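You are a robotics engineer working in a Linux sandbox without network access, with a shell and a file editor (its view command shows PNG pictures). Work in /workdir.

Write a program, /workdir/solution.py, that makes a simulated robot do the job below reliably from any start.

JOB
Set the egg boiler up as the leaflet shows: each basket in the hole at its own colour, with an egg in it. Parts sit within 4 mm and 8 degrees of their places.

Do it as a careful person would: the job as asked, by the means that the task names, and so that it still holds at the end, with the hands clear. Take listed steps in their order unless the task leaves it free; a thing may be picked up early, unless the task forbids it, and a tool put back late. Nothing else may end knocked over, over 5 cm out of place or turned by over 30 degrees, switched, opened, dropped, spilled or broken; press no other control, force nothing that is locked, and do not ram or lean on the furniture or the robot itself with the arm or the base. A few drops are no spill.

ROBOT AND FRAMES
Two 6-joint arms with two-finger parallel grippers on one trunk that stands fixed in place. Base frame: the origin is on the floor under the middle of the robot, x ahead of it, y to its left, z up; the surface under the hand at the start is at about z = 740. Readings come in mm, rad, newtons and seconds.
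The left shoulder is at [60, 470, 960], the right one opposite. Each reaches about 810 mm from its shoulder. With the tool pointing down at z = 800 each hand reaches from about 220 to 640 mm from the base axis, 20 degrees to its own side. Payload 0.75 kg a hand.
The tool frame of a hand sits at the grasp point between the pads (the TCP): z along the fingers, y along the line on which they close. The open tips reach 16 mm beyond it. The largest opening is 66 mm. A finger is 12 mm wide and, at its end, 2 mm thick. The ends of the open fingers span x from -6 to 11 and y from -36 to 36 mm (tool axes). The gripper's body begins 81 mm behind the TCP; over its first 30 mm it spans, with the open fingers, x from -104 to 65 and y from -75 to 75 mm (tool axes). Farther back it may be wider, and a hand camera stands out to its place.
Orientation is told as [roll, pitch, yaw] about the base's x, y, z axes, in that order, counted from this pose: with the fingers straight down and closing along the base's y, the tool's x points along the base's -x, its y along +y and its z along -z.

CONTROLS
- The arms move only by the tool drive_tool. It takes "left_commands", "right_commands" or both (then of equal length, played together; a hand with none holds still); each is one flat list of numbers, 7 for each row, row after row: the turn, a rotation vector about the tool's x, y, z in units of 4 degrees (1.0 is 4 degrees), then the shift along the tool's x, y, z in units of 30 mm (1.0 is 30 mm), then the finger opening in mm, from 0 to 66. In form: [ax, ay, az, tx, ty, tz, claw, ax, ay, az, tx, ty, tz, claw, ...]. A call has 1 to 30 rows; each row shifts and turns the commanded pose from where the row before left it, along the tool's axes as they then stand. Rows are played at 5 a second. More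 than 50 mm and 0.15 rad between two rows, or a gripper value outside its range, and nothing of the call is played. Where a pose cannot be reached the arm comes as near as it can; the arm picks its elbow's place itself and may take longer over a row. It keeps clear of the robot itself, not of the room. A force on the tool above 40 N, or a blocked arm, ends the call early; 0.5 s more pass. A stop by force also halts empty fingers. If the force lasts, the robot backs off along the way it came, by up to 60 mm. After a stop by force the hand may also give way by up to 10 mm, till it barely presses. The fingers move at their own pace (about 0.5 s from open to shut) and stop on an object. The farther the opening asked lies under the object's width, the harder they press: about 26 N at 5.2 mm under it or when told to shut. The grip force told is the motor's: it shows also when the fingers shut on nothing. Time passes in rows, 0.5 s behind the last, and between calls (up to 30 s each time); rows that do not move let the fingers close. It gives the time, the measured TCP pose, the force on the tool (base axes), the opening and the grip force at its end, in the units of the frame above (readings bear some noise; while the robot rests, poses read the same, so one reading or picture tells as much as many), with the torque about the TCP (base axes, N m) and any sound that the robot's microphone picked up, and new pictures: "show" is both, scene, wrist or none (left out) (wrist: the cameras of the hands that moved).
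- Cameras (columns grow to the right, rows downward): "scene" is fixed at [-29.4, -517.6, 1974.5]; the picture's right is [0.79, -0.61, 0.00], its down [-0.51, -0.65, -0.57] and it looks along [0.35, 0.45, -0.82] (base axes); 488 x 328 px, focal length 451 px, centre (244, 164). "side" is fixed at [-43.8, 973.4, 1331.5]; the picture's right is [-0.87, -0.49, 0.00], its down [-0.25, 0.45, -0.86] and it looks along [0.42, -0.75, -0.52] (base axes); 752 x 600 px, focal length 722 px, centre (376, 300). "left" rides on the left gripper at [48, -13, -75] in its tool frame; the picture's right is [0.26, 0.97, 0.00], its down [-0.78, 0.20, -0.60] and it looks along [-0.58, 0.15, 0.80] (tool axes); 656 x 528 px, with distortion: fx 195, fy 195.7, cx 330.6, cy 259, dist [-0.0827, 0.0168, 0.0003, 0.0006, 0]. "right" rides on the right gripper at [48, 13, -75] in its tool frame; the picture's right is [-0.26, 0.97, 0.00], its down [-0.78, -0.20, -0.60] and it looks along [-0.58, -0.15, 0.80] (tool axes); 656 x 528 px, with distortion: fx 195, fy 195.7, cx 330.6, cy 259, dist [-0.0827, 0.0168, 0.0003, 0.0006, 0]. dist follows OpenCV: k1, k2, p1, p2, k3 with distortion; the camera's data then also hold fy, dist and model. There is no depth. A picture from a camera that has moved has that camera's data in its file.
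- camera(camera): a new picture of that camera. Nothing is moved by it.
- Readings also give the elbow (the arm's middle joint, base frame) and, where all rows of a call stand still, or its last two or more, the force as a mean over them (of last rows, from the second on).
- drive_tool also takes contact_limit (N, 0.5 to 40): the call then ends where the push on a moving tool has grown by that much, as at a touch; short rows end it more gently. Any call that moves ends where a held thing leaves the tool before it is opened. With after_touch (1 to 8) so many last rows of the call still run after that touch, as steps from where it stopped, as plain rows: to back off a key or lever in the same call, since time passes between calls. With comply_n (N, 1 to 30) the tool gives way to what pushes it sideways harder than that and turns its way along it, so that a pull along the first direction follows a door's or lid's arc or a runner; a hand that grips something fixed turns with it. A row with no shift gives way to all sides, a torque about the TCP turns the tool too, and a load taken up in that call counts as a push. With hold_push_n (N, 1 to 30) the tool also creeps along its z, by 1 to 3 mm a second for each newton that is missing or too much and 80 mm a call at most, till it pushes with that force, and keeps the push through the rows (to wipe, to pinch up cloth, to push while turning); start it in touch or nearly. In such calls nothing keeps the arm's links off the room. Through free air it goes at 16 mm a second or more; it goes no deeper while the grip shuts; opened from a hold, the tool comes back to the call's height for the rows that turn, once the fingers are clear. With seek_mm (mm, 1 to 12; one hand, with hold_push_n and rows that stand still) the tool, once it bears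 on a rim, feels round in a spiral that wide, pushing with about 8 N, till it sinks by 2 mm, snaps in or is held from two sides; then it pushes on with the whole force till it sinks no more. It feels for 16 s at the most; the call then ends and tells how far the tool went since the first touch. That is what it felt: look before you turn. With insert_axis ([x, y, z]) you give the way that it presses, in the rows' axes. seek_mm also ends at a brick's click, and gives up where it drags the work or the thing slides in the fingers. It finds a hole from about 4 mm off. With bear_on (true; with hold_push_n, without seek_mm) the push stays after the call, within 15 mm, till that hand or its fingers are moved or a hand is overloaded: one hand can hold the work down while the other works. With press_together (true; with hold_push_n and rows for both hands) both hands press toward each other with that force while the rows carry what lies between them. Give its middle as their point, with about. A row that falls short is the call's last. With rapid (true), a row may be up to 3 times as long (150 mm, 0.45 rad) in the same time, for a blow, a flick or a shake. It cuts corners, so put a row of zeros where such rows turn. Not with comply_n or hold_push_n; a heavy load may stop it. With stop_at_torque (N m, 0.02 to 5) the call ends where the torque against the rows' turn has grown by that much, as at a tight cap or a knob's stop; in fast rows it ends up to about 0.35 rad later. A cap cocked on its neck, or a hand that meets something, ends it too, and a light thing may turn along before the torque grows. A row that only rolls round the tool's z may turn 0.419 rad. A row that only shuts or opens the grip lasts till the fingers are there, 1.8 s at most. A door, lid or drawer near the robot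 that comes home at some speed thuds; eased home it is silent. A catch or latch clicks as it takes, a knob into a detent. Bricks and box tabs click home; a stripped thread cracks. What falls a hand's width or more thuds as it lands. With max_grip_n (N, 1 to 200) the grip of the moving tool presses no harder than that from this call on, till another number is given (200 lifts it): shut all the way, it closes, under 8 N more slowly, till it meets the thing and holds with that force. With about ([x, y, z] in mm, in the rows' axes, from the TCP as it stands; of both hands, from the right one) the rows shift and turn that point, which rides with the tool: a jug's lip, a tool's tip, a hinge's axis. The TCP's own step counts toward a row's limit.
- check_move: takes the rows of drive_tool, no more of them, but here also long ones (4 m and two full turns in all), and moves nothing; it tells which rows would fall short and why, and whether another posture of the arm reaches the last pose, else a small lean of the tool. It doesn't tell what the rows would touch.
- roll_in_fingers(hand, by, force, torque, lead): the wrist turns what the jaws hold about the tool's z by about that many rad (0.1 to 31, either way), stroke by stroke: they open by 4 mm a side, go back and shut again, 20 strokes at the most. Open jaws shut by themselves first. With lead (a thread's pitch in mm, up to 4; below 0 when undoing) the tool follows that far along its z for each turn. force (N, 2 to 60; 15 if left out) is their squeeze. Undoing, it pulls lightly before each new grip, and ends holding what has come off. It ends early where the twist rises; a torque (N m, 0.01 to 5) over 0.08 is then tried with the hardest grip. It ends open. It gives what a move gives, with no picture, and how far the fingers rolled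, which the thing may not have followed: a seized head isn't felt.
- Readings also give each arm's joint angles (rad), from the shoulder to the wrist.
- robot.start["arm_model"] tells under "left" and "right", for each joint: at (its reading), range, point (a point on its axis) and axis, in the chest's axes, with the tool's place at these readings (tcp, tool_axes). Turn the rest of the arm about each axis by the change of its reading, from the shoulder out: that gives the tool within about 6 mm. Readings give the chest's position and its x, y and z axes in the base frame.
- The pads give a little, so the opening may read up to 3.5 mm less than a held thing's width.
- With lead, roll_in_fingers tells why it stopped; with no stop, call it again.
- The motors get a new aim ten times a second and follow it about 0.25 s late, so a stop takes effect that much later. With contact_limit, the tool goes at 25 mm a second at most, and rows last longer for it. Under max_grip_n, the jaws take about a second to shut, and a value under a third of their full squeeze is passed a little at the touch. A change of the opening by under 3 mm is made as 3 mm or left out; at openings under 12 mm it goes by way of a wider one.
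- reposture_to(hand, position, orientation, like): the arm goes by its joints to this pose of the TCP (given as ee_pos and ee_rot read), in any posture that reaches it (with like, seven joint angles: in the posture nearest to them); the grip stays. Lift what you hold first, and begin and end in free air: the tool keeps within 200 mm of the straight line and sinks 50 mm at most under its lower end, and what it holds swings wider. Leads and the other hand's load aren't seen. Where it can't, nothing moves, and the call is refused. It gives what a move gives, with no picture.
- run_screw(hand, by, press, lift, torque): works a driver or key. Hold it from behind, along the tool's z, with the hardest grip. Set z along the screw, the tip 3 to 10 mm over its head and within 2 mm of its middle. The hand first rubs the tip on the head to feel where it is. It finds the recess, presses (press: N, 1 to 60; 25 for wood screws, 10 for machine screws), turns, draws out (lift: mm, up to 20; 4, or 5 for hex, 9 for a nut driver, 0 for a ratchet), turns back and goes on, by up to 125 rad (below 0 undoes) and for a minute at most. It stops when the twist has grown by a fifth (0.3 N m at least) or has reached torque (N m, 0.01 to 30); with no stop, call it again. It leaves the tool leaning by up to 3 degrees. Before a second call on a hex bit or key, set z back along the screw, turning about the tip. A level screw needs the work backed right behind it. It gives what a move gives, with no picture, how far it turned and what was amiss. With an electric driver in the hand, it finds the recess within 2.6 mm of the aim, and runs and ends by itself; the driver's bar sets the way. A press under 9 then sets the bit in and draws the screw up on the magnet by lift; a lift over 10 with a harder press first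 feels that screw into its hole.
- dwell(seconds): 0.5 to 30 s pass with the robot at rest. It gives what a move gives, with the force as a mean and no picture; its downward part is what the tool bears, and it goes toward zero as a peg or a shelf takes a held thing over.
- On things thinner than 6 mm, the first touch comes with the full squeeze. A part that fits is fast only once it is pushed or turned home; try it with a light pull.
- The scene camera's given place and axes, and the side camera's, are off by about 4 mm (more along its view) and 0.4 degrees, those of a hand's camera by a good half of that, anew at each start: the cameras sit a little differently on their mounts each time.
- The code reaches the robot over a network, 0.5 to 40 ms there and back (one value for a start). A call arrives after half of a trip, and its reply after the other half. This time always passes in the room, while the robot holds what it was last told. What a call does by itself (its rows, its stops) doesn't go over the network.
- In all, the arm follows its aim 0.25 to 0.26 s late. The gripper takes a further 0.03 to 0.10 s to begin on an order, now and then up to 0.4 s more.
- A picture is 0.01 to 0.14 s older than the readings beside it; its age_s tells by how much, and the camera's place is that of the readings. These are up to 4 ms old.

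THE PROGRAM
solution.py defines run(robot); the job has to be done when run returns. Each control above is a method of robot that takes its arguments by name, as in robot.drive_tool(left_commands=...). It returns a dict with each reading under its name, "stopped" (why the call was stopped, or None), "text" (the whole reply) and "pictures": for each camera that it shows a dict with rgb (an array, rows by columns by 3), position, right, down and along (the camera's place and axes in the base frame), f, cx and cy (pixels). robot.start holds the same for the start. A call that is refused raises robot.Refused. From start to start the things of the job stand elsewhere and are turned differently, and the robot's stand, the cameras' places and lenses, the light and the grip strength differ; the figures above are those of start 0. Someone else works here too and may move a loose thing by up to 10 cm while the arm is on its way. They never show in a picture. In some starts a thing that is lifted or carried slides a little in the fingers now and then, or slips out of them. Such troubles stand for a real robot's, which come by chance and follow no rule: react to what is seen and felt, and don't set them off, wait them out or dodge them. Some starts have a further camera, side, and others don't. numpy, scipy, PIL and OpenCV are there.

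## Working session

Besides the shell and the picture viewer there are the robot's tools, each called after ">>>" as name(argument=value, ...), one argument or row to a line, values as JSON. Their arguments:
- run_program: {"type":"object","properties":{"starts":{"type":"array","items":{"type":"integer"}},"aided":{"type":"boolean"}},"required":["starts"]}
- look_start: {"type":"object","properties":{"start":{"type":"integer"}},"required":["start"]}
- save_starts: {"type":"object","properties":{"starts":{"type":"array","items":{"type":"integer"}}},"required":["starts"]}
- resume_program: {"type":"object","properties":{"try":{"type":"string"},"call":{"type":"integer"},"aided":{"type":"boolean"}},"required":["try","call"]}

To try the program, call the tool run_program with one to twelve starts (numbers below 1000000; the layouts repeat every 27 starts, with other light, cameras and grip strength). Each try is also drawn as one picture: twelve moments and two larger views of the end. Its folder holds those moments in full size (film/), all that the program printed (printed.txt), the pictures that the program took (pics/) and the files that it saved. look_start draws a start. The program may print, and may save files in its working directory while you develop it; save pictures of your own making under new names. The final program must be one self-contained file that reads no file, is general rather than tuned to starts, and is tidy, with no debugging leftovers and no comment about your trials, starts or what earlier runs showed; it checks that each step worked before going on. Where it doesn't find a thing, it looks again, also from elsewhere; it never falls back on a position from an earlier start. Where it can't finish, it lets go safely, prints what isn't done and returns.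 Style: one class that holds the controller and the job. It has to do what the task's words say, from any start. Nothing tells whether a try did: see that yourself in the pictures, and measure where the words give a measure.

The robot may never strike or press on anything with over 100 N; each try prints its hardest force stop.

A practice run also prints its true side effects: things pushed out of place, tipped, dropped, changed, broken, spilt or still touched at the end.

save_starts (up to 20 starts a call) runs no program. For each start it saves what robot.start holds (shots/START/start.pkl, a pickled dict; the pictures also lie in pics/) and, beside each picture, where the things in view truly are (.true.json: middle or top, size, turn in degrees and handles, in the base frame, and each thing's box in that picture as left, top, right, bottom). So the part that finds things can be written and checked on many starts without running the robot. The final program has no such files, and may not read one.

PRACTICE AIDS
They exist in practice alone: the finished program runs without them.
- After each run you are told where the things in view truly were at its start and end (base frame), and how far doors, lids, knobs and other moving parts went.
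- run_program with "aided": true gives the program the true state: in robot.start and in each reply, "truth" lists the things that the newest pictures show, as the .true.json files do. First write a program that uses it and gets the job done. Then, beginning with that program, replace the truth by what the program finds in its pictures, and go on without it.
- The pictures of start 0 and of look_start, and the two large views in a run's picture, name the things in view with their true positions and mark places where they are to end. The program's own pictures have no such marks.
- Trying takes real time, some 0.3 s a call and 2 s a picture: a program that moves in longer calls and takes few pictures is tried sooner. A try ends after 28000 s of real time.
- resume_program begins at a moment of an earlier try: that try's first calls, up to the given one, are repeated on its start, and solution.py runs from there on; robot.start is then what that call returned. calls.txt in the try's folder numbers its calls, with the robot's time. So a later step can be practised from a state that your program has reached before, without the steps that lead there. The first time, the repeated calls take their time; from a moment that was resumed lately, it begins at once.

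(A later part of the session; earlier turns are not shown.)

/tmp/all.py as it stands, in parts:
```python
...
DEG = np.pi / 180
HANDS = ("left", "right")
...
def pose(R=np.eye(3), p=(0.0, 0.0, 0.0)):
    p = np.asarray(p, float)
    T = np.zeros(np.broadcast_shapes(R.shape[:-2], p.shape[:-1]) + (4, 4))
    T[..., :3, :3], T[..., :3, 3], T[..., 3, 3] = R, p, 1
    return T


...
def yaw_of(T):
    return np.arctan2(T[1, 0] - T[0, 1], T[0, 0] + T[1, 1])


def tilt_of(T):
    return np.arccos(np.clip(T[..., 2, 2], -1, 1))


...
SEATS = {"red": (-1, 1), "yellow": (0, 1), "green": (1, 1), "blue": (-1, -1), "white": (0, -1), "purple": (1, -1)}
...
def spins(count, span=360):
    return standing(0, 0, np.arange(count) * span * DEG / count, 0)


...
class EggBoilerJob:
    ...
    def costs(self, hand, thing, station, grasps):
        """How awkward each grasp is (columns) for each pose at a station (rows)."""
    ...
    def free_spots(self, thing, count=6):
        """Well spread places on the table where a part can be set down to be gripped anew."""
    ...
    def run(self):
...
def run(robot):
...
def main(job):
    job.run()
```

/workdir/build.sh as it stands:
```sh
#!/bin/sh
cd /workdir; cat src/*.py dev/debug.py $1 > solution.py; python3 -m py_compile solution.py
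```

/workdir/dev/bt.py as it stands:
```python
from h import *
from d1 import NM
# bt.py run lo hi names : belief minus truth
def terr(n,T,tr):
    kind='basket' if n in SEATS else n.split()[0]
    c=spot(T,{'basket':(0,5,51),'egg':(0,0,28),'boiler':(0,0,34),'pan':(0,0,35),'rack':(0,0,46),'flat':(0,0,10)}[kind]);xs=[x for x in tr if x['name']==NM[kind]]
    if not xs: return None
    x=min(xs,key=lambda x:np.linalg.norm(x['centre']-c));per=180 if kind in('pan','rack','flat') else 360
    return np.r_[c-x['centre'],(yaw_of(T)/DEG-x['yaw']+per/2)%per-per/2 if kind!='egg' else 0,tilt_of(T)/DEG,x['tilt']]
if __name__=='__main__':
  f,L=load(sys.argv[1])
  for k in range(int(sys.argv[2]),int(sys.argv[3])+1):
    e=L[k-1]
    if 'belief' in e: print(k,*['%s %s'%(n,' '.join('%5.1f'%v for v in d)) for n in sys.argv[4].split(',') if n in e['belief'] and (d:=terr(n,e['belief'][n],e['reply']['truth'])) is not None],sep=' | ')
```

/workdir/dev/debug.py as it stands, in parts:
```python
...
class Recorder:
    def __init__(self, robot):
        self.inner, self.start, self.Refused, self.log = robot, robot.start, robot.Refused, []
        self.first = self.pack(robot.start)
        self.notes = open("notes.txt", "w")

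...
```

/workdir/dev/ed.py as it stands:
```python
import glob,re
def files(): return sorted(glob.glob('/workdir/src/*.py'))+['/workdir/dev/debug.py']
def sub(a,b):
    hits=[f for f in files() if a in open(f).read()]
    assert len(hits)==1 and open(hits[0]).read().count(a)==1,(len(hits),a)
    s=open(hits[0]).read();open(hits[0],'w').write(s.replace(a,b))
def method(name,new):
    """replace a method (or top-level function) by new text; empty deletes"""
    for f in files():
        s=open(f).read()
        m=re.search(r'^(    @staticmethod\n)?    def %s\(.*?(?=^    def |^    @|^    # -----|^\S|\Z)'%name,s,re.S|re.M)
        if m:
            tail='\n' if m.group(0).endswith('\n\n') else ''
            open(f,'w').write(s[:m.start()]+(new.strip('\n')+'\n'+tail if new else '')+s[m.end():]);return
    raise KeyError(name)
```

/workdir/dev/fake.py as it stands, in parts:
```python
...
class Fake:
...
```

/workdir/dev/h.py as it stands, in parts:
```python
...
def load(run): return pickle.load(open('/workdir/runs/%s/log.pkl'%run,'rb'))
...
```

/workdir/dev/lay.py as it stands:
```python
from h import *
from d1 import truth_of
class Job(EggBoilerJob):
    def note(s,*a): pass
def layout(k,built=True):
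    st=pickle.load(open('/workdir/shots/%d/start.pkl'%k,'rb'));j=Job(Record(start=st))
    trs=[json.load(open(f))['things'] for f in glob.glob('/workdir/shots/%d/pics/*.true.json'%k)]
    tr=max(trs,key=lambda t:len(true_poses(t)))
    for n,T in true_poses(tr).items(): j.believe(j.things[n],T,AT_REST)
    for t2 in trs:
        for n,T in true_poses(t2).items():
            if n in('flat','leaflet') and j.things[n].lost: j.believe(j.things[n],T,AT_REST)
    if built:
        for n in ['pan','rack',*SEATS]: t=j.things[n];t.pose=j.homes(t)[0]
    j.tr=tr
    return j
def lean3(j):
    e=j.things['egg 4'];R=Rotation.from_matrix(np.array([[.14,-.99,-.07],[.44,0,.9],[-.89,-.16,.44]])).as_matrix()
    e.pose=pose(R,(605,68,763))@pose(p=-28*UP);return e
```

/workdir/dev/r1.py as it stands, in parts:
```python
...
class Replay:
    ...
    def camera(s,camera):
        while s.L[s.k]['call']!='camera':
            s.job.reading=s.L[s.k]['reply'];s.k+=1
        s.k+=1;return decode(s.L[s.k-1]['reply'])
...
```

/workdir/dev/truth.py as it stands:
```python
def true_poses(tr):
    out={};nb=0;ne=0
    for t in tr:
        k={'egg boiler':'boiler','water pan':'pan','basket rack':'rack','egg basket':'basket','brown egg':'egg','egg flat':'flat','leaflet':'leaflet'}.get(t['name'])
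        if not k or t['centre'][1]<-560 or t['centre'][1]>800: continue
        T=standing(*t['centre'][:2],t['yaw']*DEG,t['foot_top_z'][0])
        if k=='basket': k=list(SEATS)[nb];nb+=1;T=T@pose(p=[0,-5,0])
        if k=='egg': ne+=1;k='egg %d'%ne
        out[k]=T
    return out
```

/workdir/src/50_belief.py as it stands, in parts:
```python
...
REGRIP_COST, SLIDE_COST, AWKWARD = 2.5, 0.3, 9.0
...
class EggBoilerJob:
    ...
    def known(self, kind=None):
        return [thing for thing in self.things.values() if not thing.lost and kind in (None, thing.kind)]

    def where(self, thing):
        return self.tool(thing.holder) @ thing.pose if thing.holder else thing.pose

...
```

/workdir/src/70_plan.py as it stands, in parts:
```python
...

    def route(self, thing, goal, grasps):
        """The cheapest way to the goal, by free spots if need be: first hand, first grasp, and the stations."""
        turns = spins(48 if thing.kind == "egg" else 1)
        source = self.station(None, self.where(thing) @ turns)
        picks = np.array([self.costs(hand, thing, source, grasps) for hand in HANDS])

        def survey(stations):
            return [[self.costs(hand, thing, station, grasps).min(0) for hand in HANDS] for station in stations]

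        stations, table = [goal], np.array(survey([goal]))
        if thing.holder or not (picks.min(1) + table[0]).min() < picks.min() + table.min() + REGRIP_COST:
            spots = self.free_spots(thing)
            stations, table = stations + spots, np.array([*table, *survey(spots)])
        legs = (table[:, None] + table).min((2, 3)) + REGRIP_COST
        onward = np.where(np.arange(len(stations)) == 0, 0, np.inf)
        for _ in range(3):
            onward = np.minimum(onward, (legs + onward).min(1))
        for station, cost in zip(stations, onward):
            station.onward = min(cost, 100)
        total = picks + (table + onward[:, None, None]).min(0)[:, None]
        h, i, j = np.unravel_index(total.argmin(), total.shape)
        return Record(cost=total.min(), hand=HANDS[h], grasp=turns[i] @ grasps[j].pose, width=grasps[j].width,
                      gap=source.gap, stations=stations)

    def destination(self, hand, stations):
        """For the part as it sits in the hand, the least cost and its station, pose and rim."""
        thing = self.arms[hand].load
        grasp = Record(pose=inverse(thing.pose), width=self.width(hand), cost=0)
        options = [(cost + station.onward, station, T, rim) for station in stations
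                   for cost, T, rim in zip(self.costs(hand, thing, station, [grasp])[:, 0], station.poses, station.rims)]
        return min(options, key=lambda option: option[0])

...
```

```bash
cd /workdir/dev && export OMP_NUM_THREADS=1 OPENBLAS_NUM_THREADS=1; python3 fake.py 4 route,place,seek | head -24 | cut -c1-120; python3 -c "
from lay import *
j=layout(4,False);print({t.name:(*t.pose[:2,3].astype(int).tolist(),int(yaw_of(t.pose)/DEG)) for t in j.known()})"
```

```text
[0 22] route pan boiler left 0.98 3 [398.7  20.    0.   52. ]
[0 41] place 0.59 boiler [ 0.  0. 20.] slide 0.00
[0 67] route rack pan left 0.94 12 [302.8  24.    0.   63. ]
[0 83] place 0.52 boiler [ 0.  0. 24.] slide 0.00
[0 105] route red rack left 0.66 12 [215.7  24.    0.  100. ]
[0 122] place 0.28 rack [ 63. -34.   0.] slide 0.00
[0 140] route yellow rack right 3.23 12 [354.9  24.    0.  167. ]
[0 159] place 3.08 None [300. -60. 740.] slide 0.00
[0 174] route yellow rack right 3.23 12 [258.4  24.    0.  146. ]
[0 191] place 3.08 None [300. -60. 740.] slide 0.00
[0 204] route yellow rack right 3.23 12 [258.4  24.    0.  146. ]
[0 216] place 3.08 None [300. -60. 740.] slide 0.00
[0 228] route yellow rack right 3.23 12 [258.4  24.    0.  146. ]
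[0 241] place 3.08 None [300. -60. 740.] slide 0.00
[0 253] route yellow rack right 3.23 12 [258.4  24.    0.  146. ]
[0 265] place 3.08 None [300. -60. 740.] slide 0.00
[0 278] route yellow rack right 3.23 12 [258.4  24.    0.  146. ]
[0 290] place 3.08 None [300. -60. 740.] slide 0.00
[0 302] route yellow rack right 3.23 12 [258.4  24.    0.  146. ]
[0 314] place 3.08 None [300. -60. 740.] slide 0.00
[0 327] route yellow rack right 3.23 12 [258.4  24.    0.  146. ]
[0 339] place 3.08 None [300. -60. 740.] slide 0.00
[0 351] route yellow rack right 3.23 12 [258.4  24.    0.  146. ]
[0 364] place 3.08 None [300. -60. 740.] slide 0.00
{'boiler': (524, 39, 4), 'pan': (689, 402, 132), 'rack': (383, 307, 67), 'red': (313, -90, -96), 'yellow': (426, -269, 171), 'green': (314, 125, -85), 'blue': (310, -289, -23), 'purple': (414, -149, 17), 'egg 1': (517, -174, -90), 'egg 2': (517, -240, -90), 'egg 3': (582, -401, -140), 'egg 4': (652, -149, -107), 'egg 5': (712, -250, 5), 'egg 6': (659, -358, -111), 'flat': (550, -240, -90), 'white': (325, 46, -137)}Traceback (most recent call last):
  File "/workdir/dev/fake.py", line 30, in <module>
    f=Fake(k);f.job=Job(f);t0=time.time();f.job.run();print(k,'clock',f.r['clock'],'pics',f.pics,'calls',f.calls,'cpu',time.time()-t0,len(f.job.known()),'tries',sum(f.job.tries.values()),flush=True)
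                                          ~~~~~~~~~^^
  File "/tmp/all.py", line 1601, in run
    self.work()
    ~~~~~~~~~^^
  File "/tmp/all.py", line 1587, in work
    self.advance(*step)
    ~~~~~~~~~~~~^^^^^^^
  File "/tmp/all.py", line 1555, in advance
    self.note("route", thing.name, base.name, route.hand, route.cost, route.width, self.misfit(thing) / [1, 1, DEG, DEG])
    ~~~~~~~~~^^^^^^^^^^^^^^^^^^^^^^^^^^^^^^^^^^^^^^^^^^^^^^^^^^^^^^^^^^^^^^^^^^^^^^^^^^^^^^^^^^^^^^^^^^^^^^^^^^^^^^^^^^^^
  File "/workdir/dev/fake.py", line 27, in note
    if a[0] in SHOW: super().note(*a)
                     ~~~~~~~~~~~~^^^^
  File "/tmp/all.py", line 1612, in note
    print("[%d %.0f]" % (len(getattr(self.robot, "log", [])), self.reading["clock"]), *[("%.2f" % x if isinstance(x, float) else str(x).replace("\n", "")) for x in a], file=getattr(self.robot, "notes", None), flush=True)
    ~~~~~^^^^^^^^^^^^^^^^^^^^^^^^^^^^^^^^^^^^^^^^^^^^^^^^^^^^^^^^^^^^^^^^^^^^^^^^^^^^^^^^^^^^^^^^^^^^^^^^^^^^^^^^^^^^^^^^^^^^^^^^^^^^^^^^^^^^^^^^^^^^^^^^^^^^^^^^^^^^^^^^^^^^^^^^^^^^^^^^^^^^^^^^^^^^^^^^^^^^^^^^^^^^^^^^^^^
BrokenPipeError: [Errno 32] Broken pipe
Exception ignored on flushing sys.stdout:
BrokenPipeError: [Errno 32] Broken pipe
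```

```bash
cd /workdir/dev && cat > /tmp/e.py <<'E'
import sys;sys.path.insert(0,'/workdir/dev')
from ed import *
method('route','''
    def route(self, thing, goal, grasps):
        """The cheapest way to the goal, by free spots if need be: first hand, first grasp, and the stations."""
        def table(station):
            return np.array([self.costs(hand, thing, station, grasps) for hand in HANDS])

        turns = spins(48 if thing.kind == "egg" else 1)
        source = self.station(None, self.where(thing) @ turns)
        picks, rest = table(source), table(goal).min(1, keepdims=True)
        direct = not thing.holder and (picks + rest).min() < picks.min() + rest.min() + REGRIP_COST
        spots = [] if direct else self.free_spots(thing)
        for station, cost in [(station, table(station)) for station in spots] * 3:
            onward = (cost + rest).min((0, 2)) + REGRIP_COST
            if thing.kind == "egg" and tilt_of(station.poses[0]) < DEG:
                onward[:] = onward.min()
            rest = np.minimum(rest, (cost + onward[:, None]).min(1, keepdims=True))
            station.onward = np.minimum(onward, 100)
        h, i, j = np.unravel_index((picks + rest).argmin(), picks.shape)
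        return Record(cost=(picks + rest).min(), hand=HANDS[h], grasp=turns[i] @ grasps[j].pose, width=grasps[j].width,
                      gap=source.gap, stations=[goal, *spots])
''')
sub('''        options = [(cost + station.onward, station, T, rim) for station in stations
                   for cost, T, rim in zip(self.costs(hand, thing, station, [grasp])[:, 0], station.poses, station.rims)]''',
'''        options = [(cost, station, T, rim) for station in stations for cost, T, rim in
                   zip(self.costs(hand, thing, station, [grasp])[:, 0] + station.onward, station.poses, station.rims)]''')
E
python3 /tmp/e.py; cat > fake2.py <<'E'
import sys
ks=sys.argv[1];sys.argv[1:]=['0','none']
src=open('/workdir/dev/fake.py').read().split('SHOW=')[0];exec(src)
class J(Job):
    def note(s,*a):
        if a[0]=='route': s.out.append(' '+(a[2][:1].upper() if a[1].startswith('egg') else a[1][:2])+a[3][0]+'%.0f'%a[4])
        if a[0]=='place': s.out.append(('t' if a[2] is None else '')+('s%.0f'%a[5] if a[5]>.5 else ''))
        if a[0]=='SETBACK': s.out.append(' SB(%s)'%a[1])
for k in eval(ks):
    f=Fake(k);f.job=J(f);f.job.out=[];t0=time.time();f.job.run();print(k,'cpu%.0f'%(time.time()-t0),''.join(f.job.out),flush=True)
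E
export OMP_NUM_THREADS=1 OPENBLAS_NUM_THREADS=1; python3 fake2.py "range(0,14)" > /tmp/f1.txt 2>&1 & python3 fake2.py "range(14,27)" > /tmp/f2.txt 2>&1; wait; cat /tmp/f1.txt /tmp/f2.txt
```

```text
0 cpu24  pal1 ral0 rel0 yel1 grl1 bll1 whl0 pur3t pul0 Rl7s5 Gr8t Gl3 Br7t Bl3 Pr7t Pl3 Yr4t Yl2 Wr6t Wl2
1 cpu27  pal1 ral0 rer1 yel2 grl0 blr4t bll1 whl0 pul0 Rr7t Rl3 Gr6t Gl3 Br7t Bl3 Pr7t Pl3 Yr4t Yl2 Wr5t Wl2
2 cpu27  pal1 ral0 rel0 yel1 grl1 blr3t bll0 whl0 pur1 Rr7t Rl3 Gr7t Gl3 Br7t Bl3 Pr6t Pl4 Yr5t Yl2 Wr5t Wl2
3 cpu30  pal1 ral0 rel0 yel3 grl1 bll3 whl0 pul2 Rl4 Gl14 Br6t Bl3 Pr8t Pl3 Yr4t Yl2 Wr5t Wl2
4 cpu69  pal1 ral1 rel1 yer3t yel0 grl1 blr0 whr1 pur5t pur2 Rr9t Rl6s5 Gr14t Gl11s15 Br8t Bl5s5 Pr12t Pl9s15 Yr6t Yl3 Wr7t Wl4
5 cpu29  pal1 ral0 rel0 yel1 grl0 bll3 whl0 pul0 Rr7t Rl3 Gr7t Gl3 Br7t Bl3 Pr8t Pl3 Yr5t Yl2 Wr5t Wl2
6 cpu30  pal1 ral0 rel2 yer3t yel0 grl0 bll2 whl0 pul1 Rr8t Rl4 Gr7t Gl3 Br7t Bl4 Pr7t Pl3 Yr4t Yl2 Wr5t Wl2
7 cpu31  pal1 ral0 rel1 yel2 grl2 blr3t bll0 whl0 pul1 Rr7t Rl3 Gr7t Gl3 Br7t Bl3 Pr7t Pl4 Yr5t Yl2 Wr5t Wl2
8 cpu28  pal1 ral0 rel0 yel1 grl1 blr3t bll0 whl0 pul0 Rl5 Gr6t Gl3 Br7t Bl3 Pl7t Pl3 Yr6t Yl2 Wr4t Wl2
9 cpu42  pal1 ral1 rel1 yer4t yel1 grl6t grr3 blr3t bll0 whl0 pur1 Rr7t Rl4 Gr12s15 Br7t Bl4 Pr10s15 Yr7t Yl4 Wr6t Wl3
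10 cpu27  pal1 ral0 rel0 yel2 grl0 blr3t bll0 whl0 pul0 Rl4 Gr7t Gl3 Br7t Bl3 Pr7t Pl3 Yr4t Yl2 Wr4t Wl2
11 cpu27  pal1 ral0 rel0 yer3t yel1 grl0 blr3t bll0 whl0 pul0 Rl4 Gr8t Gl3 Br7t Bl3 Pr6t Pl3 Yr8t Yl2 Wr5t Wl2
12 cpu24  pal1 ral0 rel2 yer4t yel2 grl2 blr3t bll0 whl0 pul1 Rl4 Gr7t Gl3 Br7t Bl3 Pr6t Pl4 Yr6t Yl2 Wr5t Wl2
13 cpu19  pal1 ral0 rel1 yel2 grl0 bll1 whl0 pul0 Rl4 Gl7t Gl3 Br6t Bl3 Pr6t Pl3 Yr7t Yl2 Wr5t Wl2
14 cpu16  pal1 ral0 rel0 yel0 grl0 bll1 whl0 pul0 Rl4 Gl4 Bl5 Pl4 Yr6t Yl2 Wr4t Wl2
15 cpu26  pal1 ral0 rel1 yel3 grl2 blr3t bll0 whl0 pur3t pul0 Rr7t Rl3 Gr6t Gl3 Br7t Bl3 Pr7t Pl4 Yr6t Yl2 Wr5t Wl2
16 cpu37  pal1 ral0 rel0 yel0 grl0 blr3t bll0 whl0 pul0 Rl4 Gl7s5 Bl9t Bl3 Pr8t Pl3 Yr5t Yl2 Wr6t Wl2
17 cpu32  pal1 ral0 rel0 yel0 grl0 blr3t bll0 whl0 pul0 Rl4 Gl4 Bl3 Pl8t Pl3 Yl8t Yl2 Wr5t Wl2
18 cpu22  pal1 ral0 rel0 yel0 grl1 blr3t bll0 whl0 pul0 Rl3 Gl3 Bl8t Bl3 Pr6t Pl3 Yr6t Yl2 Wr7t Wl2
19 cpu28  pal1 ral0 rel0 yel1 grl1 blr3t bll0 whl0 pul0 Rl5 Gr7t Gl3 Br7t Bl3 Pr7t Pl3 Yr5t Yl2 Wr6t Wl2
20 cpu28  pal1 ral0 rel0 yel2 grl0 blr3t bll0 whl0 pul0 Rl4 Gr7t Gl3 Br7t Bl3 Pr7t Pl3 Yr4t Yl2 Wr6t Wl2
21 cpu31  pal1 ral0 rel0 yer3 grl2 blr2 whl0 pur0 Rr7t Rl3 Gr7t Gl3 Br7t Bl3 Pr8s15 Yr5t Yl2 Wr5t Wl2
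22 cpu28  pal1 ral0 rel0 yel0 grl0 bll1 whl0 pul0 Rl4 Gl8t Gl3 Bl8t Bl3 Pr6t Pl3 Yr7t Yl2 Wr4t Wl2
23 cpu27  pal1 ral0 rel0 yel3 grl1 blr3t bll0 whl0 pul0 Rl4 Gr6t Gl3 Br8t Bl3 Pr7t Pl3 Yr4t Yl2 Wr6t Wl2
24 cpu23  pal1 ral0 rel0 yel0 grl1 blr3t bll0 whl0 pul0 Rl4 Gr6t Gl3 Bl7t Bl3 Pr8t Pl3 Yr5t Yl2 Wr5t Wl2
25 cpu26  pal1 ral0 rel0 yel1 grl2 bll1 whl0 pul0 Rl4 Gl7s6 Br7t Bl3 Pr8t Pl3 Yr5t Yl2 Wr8t Wl2
26 cpu28  pal1 ral0 rel0 yel2 grl1 blr3t bll0 whl0 pul1 Rl4 Gr7t Gl3 Br7t Bl3 Pr7t Pl3 Yr4t Yl2 Wr5t Wl2
```

```bash
cd /workdir/dev && export OMP_NUM_THREADS=1 OPENBLAS_NUM_THREADS=1 && python3 - <<'E'
from h import *
for st in (41,48,54,55,57,72):
    f,L=load('010_start%d'%st);seen=False
    for i,e in enumerate(L):
        for t in e.get('reply',{}).get('truth',[]):
            if t['name']=='egg basket' and t['tilt']>60 and not seen: print(st,i+1,e['call'],t['centre'],t['tilt'],t['yaw'],len(L));seen=i
    if seen:
        for i in range(seen-2,seen+4): print(i+1,L[i]['call'],L[i]['reply']['stopped'],L[i]['reply']['clock'])
E
cat r2.py k1.py
```

```text
55 660 drive_tool [399.0, 571.0, 767.0] 81 -11.0 1151
658 drive_tool None 856.4
from h import *
from k1 import restore
from bt import terr
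# replay the pictures of a run through the present tracker: r2.py run start:hi,... [v]
class Job(EggBoilerJob):
    def note(s,*a):
        if a[0] in('slid',): super().note(s.k,*a)
    def note_view(s,v): pass
for st in sys.argv[2].split(','):
    st,hi=st.split(':');f,L=load('%s_start%s'%(sys.argv[1],st));job=Job(Record(start=decode(f)));begun=False;t0=time.time();n=0;E={'held':[],'seated':[]}
    for k,e in enumerate(L[:int(hi)]):
        job.k=k+1
        if 'reply' not in e: continue
        if e['call']!='camera': job.reading=e['reply'];continue
        b=e['before'];c=e['args']['camera']
        if not b['tries']: continue
        if not begun: restore(job,b);begun=True
        for h,a in job.arms.items():
            a.opening=b['arms'][h]['opening'];l=b['arms'][h]['load']
            if a.load and not l:
                t=a.load;T=job.where(t);H=min(job.homes(t),key=lambda H:np.linalg.norm(H-T));job.detach(h,(H if t.kind!="egg" else standing(*H[:2,3],yaw_of(T),H[2,3])) if np.linalg.norm((H-T)[:3,3])<15 else standing(*T[:2,3],yaw_of(T)))
            if l and not a.load:
                t=job.things[l];job.believe(t,b['things'][l]['pose'],doubt(.5,.3,.4,.4));job.loosen(t,job.slack(t,.7));t.holder=h;a.load=t
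            elif l and np.abs(a.pictured-job.joints(h)).max()>.08: job.loosen(a.load,job.slack(a.load,1.2))
        job.absorb(c,pic(e['reply'],c));n+=1
        tr=e['reply']['truth'];d={t.name:terr(t.name,job.where(t),tr) for t in job.known() if t.shown>20};d={k:v for k,v in d.items() if v is not None}
        g=[v[:3] for n_,v in d.items() if n_=='boiler'] or [v[:3] for n_,v in d.items() if not job.things[n_].holder]
        if not g: continue
        g=np.median(g,0);out=[]
        for n_,v in d.items():
            t=job.things[n_];v[:3]-=g
            if t.holder or job.seated(t): E['held' if t.holder else 'seated'].append(v[:4])
            if np.abs(v[:3]).max()>3 or abs(v[3])>4 or t.missed: out.append('%s%s(%s|%d/%.2f)'%(n_,'*'*bool(t.holder),','.join('%d'%round(x) for x in v[:4]),t.shown,t.match))
        if out and len(sys.argv)>3: print(k+1,*out)
    print(st,'%.2f s/pic'%((time.time()-t0)/n),{k:(np.sqrt(np.mean(np.square(v),0)),np.abs(v).max(0)) for k,v in E.items()},flush=True)
from h import *
from d1 import NM
# true hand poses from pictures, against true things
def restore(job,s):
    job.covariance=s['P'].astype(float)
    for n,d in s['things'].items(): vars(job.things[n]).update(d)
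    for n,d in s['cameras'].items(): vars(job.cameras[n]).update(d)
    for h,d in s['arms'].items(): vars(job.arms[h]).update(d);job.arms[h].load=job.things.get(d['load'])
if __name__=='__main__':
 for st in sys.argv[2].split(','):
  f,L=load('%s_start%s'%(sys.argv[1],st));job=EggBoilerJob(Record(start=decode(f)));out=[];base=None;n=0
  for k,e in enumerate(L):
    if 'reply' not in e: continue
    if e['call']!='camera': job.reading=e['reply'];continue
    h=e['args']['camera']
    if k<20 or h not in HANDS: continue
    n+=1
    if n>170: break
    restore(job,e['before']);base=base or e['before']
    job.arms[h].error=base['arms'][h]['error'].copy();job.cameras[h].pose=base['cameras'][h]['pose']
    job.covariance[:]=0
    for t in job.things.values():
        if t.pose is None: continue
        if t.holder: job.believe(t,t.pose,doubt(3,3,3,3));continue
        c=spot(t.pose,(0,5*(t.kind=='basket'),28*(t.kind=='egg')));xs=[x for x in e['reply']['truth'] if x['name']==NM[t.kind]]
        x=xs and min(xs,key=lambda x:np.linalg.norm(x['centre'][:2]-c[:2]))
        if t.kind=='leaflet': continue
        if not xs or np.linalg.norm(x['centre'][:2]-c[:2])>25 or x['tilt']>1: t.lost=True;continue
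        yaw=x['yaw']*DEG
        T=standing(*x['centre'][:2],yaw,x['foot_top_z'][0])@pose(p=(0,-5*(t.kind=='basket'),0))
        job.believe(t,T,doubt(.4,.3,.2,.4))
    job.loosen(job.arms[h],np.diag(np.r_[np.array([.4,.4,.4,1.5,1.5,1.5])*DEG,np.zeros(6)])**2)
    if out and out[-1]['h']==h and 0: job.arms[h].error=out[-1]['err'].copy()
    v=job.develop(h,pic(e['reply'],h));P=job.covariance.copy();job.track(v);job.covariance=P;job.track(v)
    sh=sum(t.shown for t in job.known() if not t.holder);m=sum(t.shown*t.match for t in job.known() if not t.holder)/(sh+1)
    sl=job.arms[h].slot
    out.append(dict(k=k+1,h=h,q=job.joints(h),err=job.arms[h].error.copy(),P=job.covariance[sl,sl],tool=v.tools[h],cam=v.camera,shown=sh,match=m,load=job.arms[h].load and job.arms[h].load.kind,base=base['arms'][h]['error'],mount=base['cameras'][h]['pose']))
  pickle.dump(out,open('/tmp/k1_%s.pkl'%st,'wb'))Traceback (most recent call last):
  File "<stdin>", line 8, in <module>
KeyError: 'clock'
```

```bash
cd /workdir/dev && export OMP_NUM_THREADS=1 OPENBLAS_NUM_THREADS=1 && python3 - <<'E'
from h import *
f,L=load('010_start55')
for i in range(657,662): print(i+1,L[i]['call'],{k:v for k,v in L[i]['reply'].items() if k in('stopped','clock')},list(L[i]['reply'].keys())[:6])
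print(L[659]['reply']['text'][:700])
E
sed -n 659,662p ../runs/010_start55/calls.txt | cut -c1-150; cat ../dev/exp3.py
```

```text
658 drive_tool {'stopped': None, 'clock': 856.4} ['stopped', 'text', 'clock', 'left_ee_pos', 'left_ee_rot', 'left_ft_force']
659 camera {'stopped': None} ['stopped', 'text', 'taken', 'truth', 'pictures']
660 drive_tool {'stopped': 'stopped in row 10 (left hand): the held thing left the tool; the commanded pose is now the measured one', 'clock': 859.8} ['stopped', 'text', 'clock', 'left_ee_pos', 'left_ee_rot', 'left_ft_force']
661 drive_tool {'stopped': None, 'clock': 861.8} ['stopped', 'text', 'clock', 'left_ee_pos', 'left_ee_rot', 'left_ft_force']
662 camera {'stopped': None} ['stopped', 'text', 'taken', 'truth', 'pictures']
clock: 859.8
left_ee_pos: [396.3, 406.7, 1129.2]
left_ee_rot: [-0.143, -0.202, 0.491]
left_ft_force: [0.8, -1.0, -0.1]
left_torque: [0.02, 0.02, 0.01]
left_gripper_width: 0.0
left_grasp_force: 25.8
left_joint angles: [0.195, -0.199, 0.0, 1.58, -0.016, 1.515, 0.67]
left_elbow: [59.0, 470.0, 1266.0]
right_ee_pos: [332.5, -469.7, 1163.3]
right_ee_rot: [0.0, -0.349, -0.003]
right_ft_force: [0.1, 0.8, 0.2]
right_torque: [-0.05, 0.04, 0.01]
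right_gripper_width: 65.8
right_grasp_force: 0.0
right_joint angles: [0.002, -0.461, 0.0, 1.707, -0.002, 1.548, 0.005]
right_elbow: [-20.0, -469.9, 1255.2]
left joints allow a turn about the tool's z of: [3.665, -2.269]
chest position: [-0.1, 0.1, 960.1]
chest 
659 856.4 s camera
660 859.8 s drive_tool
661 861.8 s drive_tool
662 861.8 s camera

def main(job):
    for hand in HANDS:
        job.anchor(hand)
    job.survey(LOOKOUTS[0])
    for egg in job.known("egg"):
        if egg.vague:
            job.inspect(egg)
    job.look("scene")
```

```bash
cd /workdir && python3 - <<'E'
import sys;sys.path.insert(0,'/workdir/dev')
from ed import *
sub('''        self.inner, self.start, self.Refused, self.log = robot, robot.start, robot.Refused, []
''','''        self.inner, self.start, self.Refused, self.log = robot, dict(robot.start), robot.Refused, []
        self.resumed = not self.start.get("pictures")
        if self.resumed:
            self.start["pictures"] = {n: robot.camera(camera=n)["pictures"][n] for n in ("scene", "left", "right")}
''')
sub('''def main(job):
''','''def main(job):
    if job.robot.resumed:
        for n in ("pan", "rack", *SEATS): job.tries["moves", n] = 1
''')
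E
./build.sh && cp -r src old/src_v4
```

```text
(no output)
```

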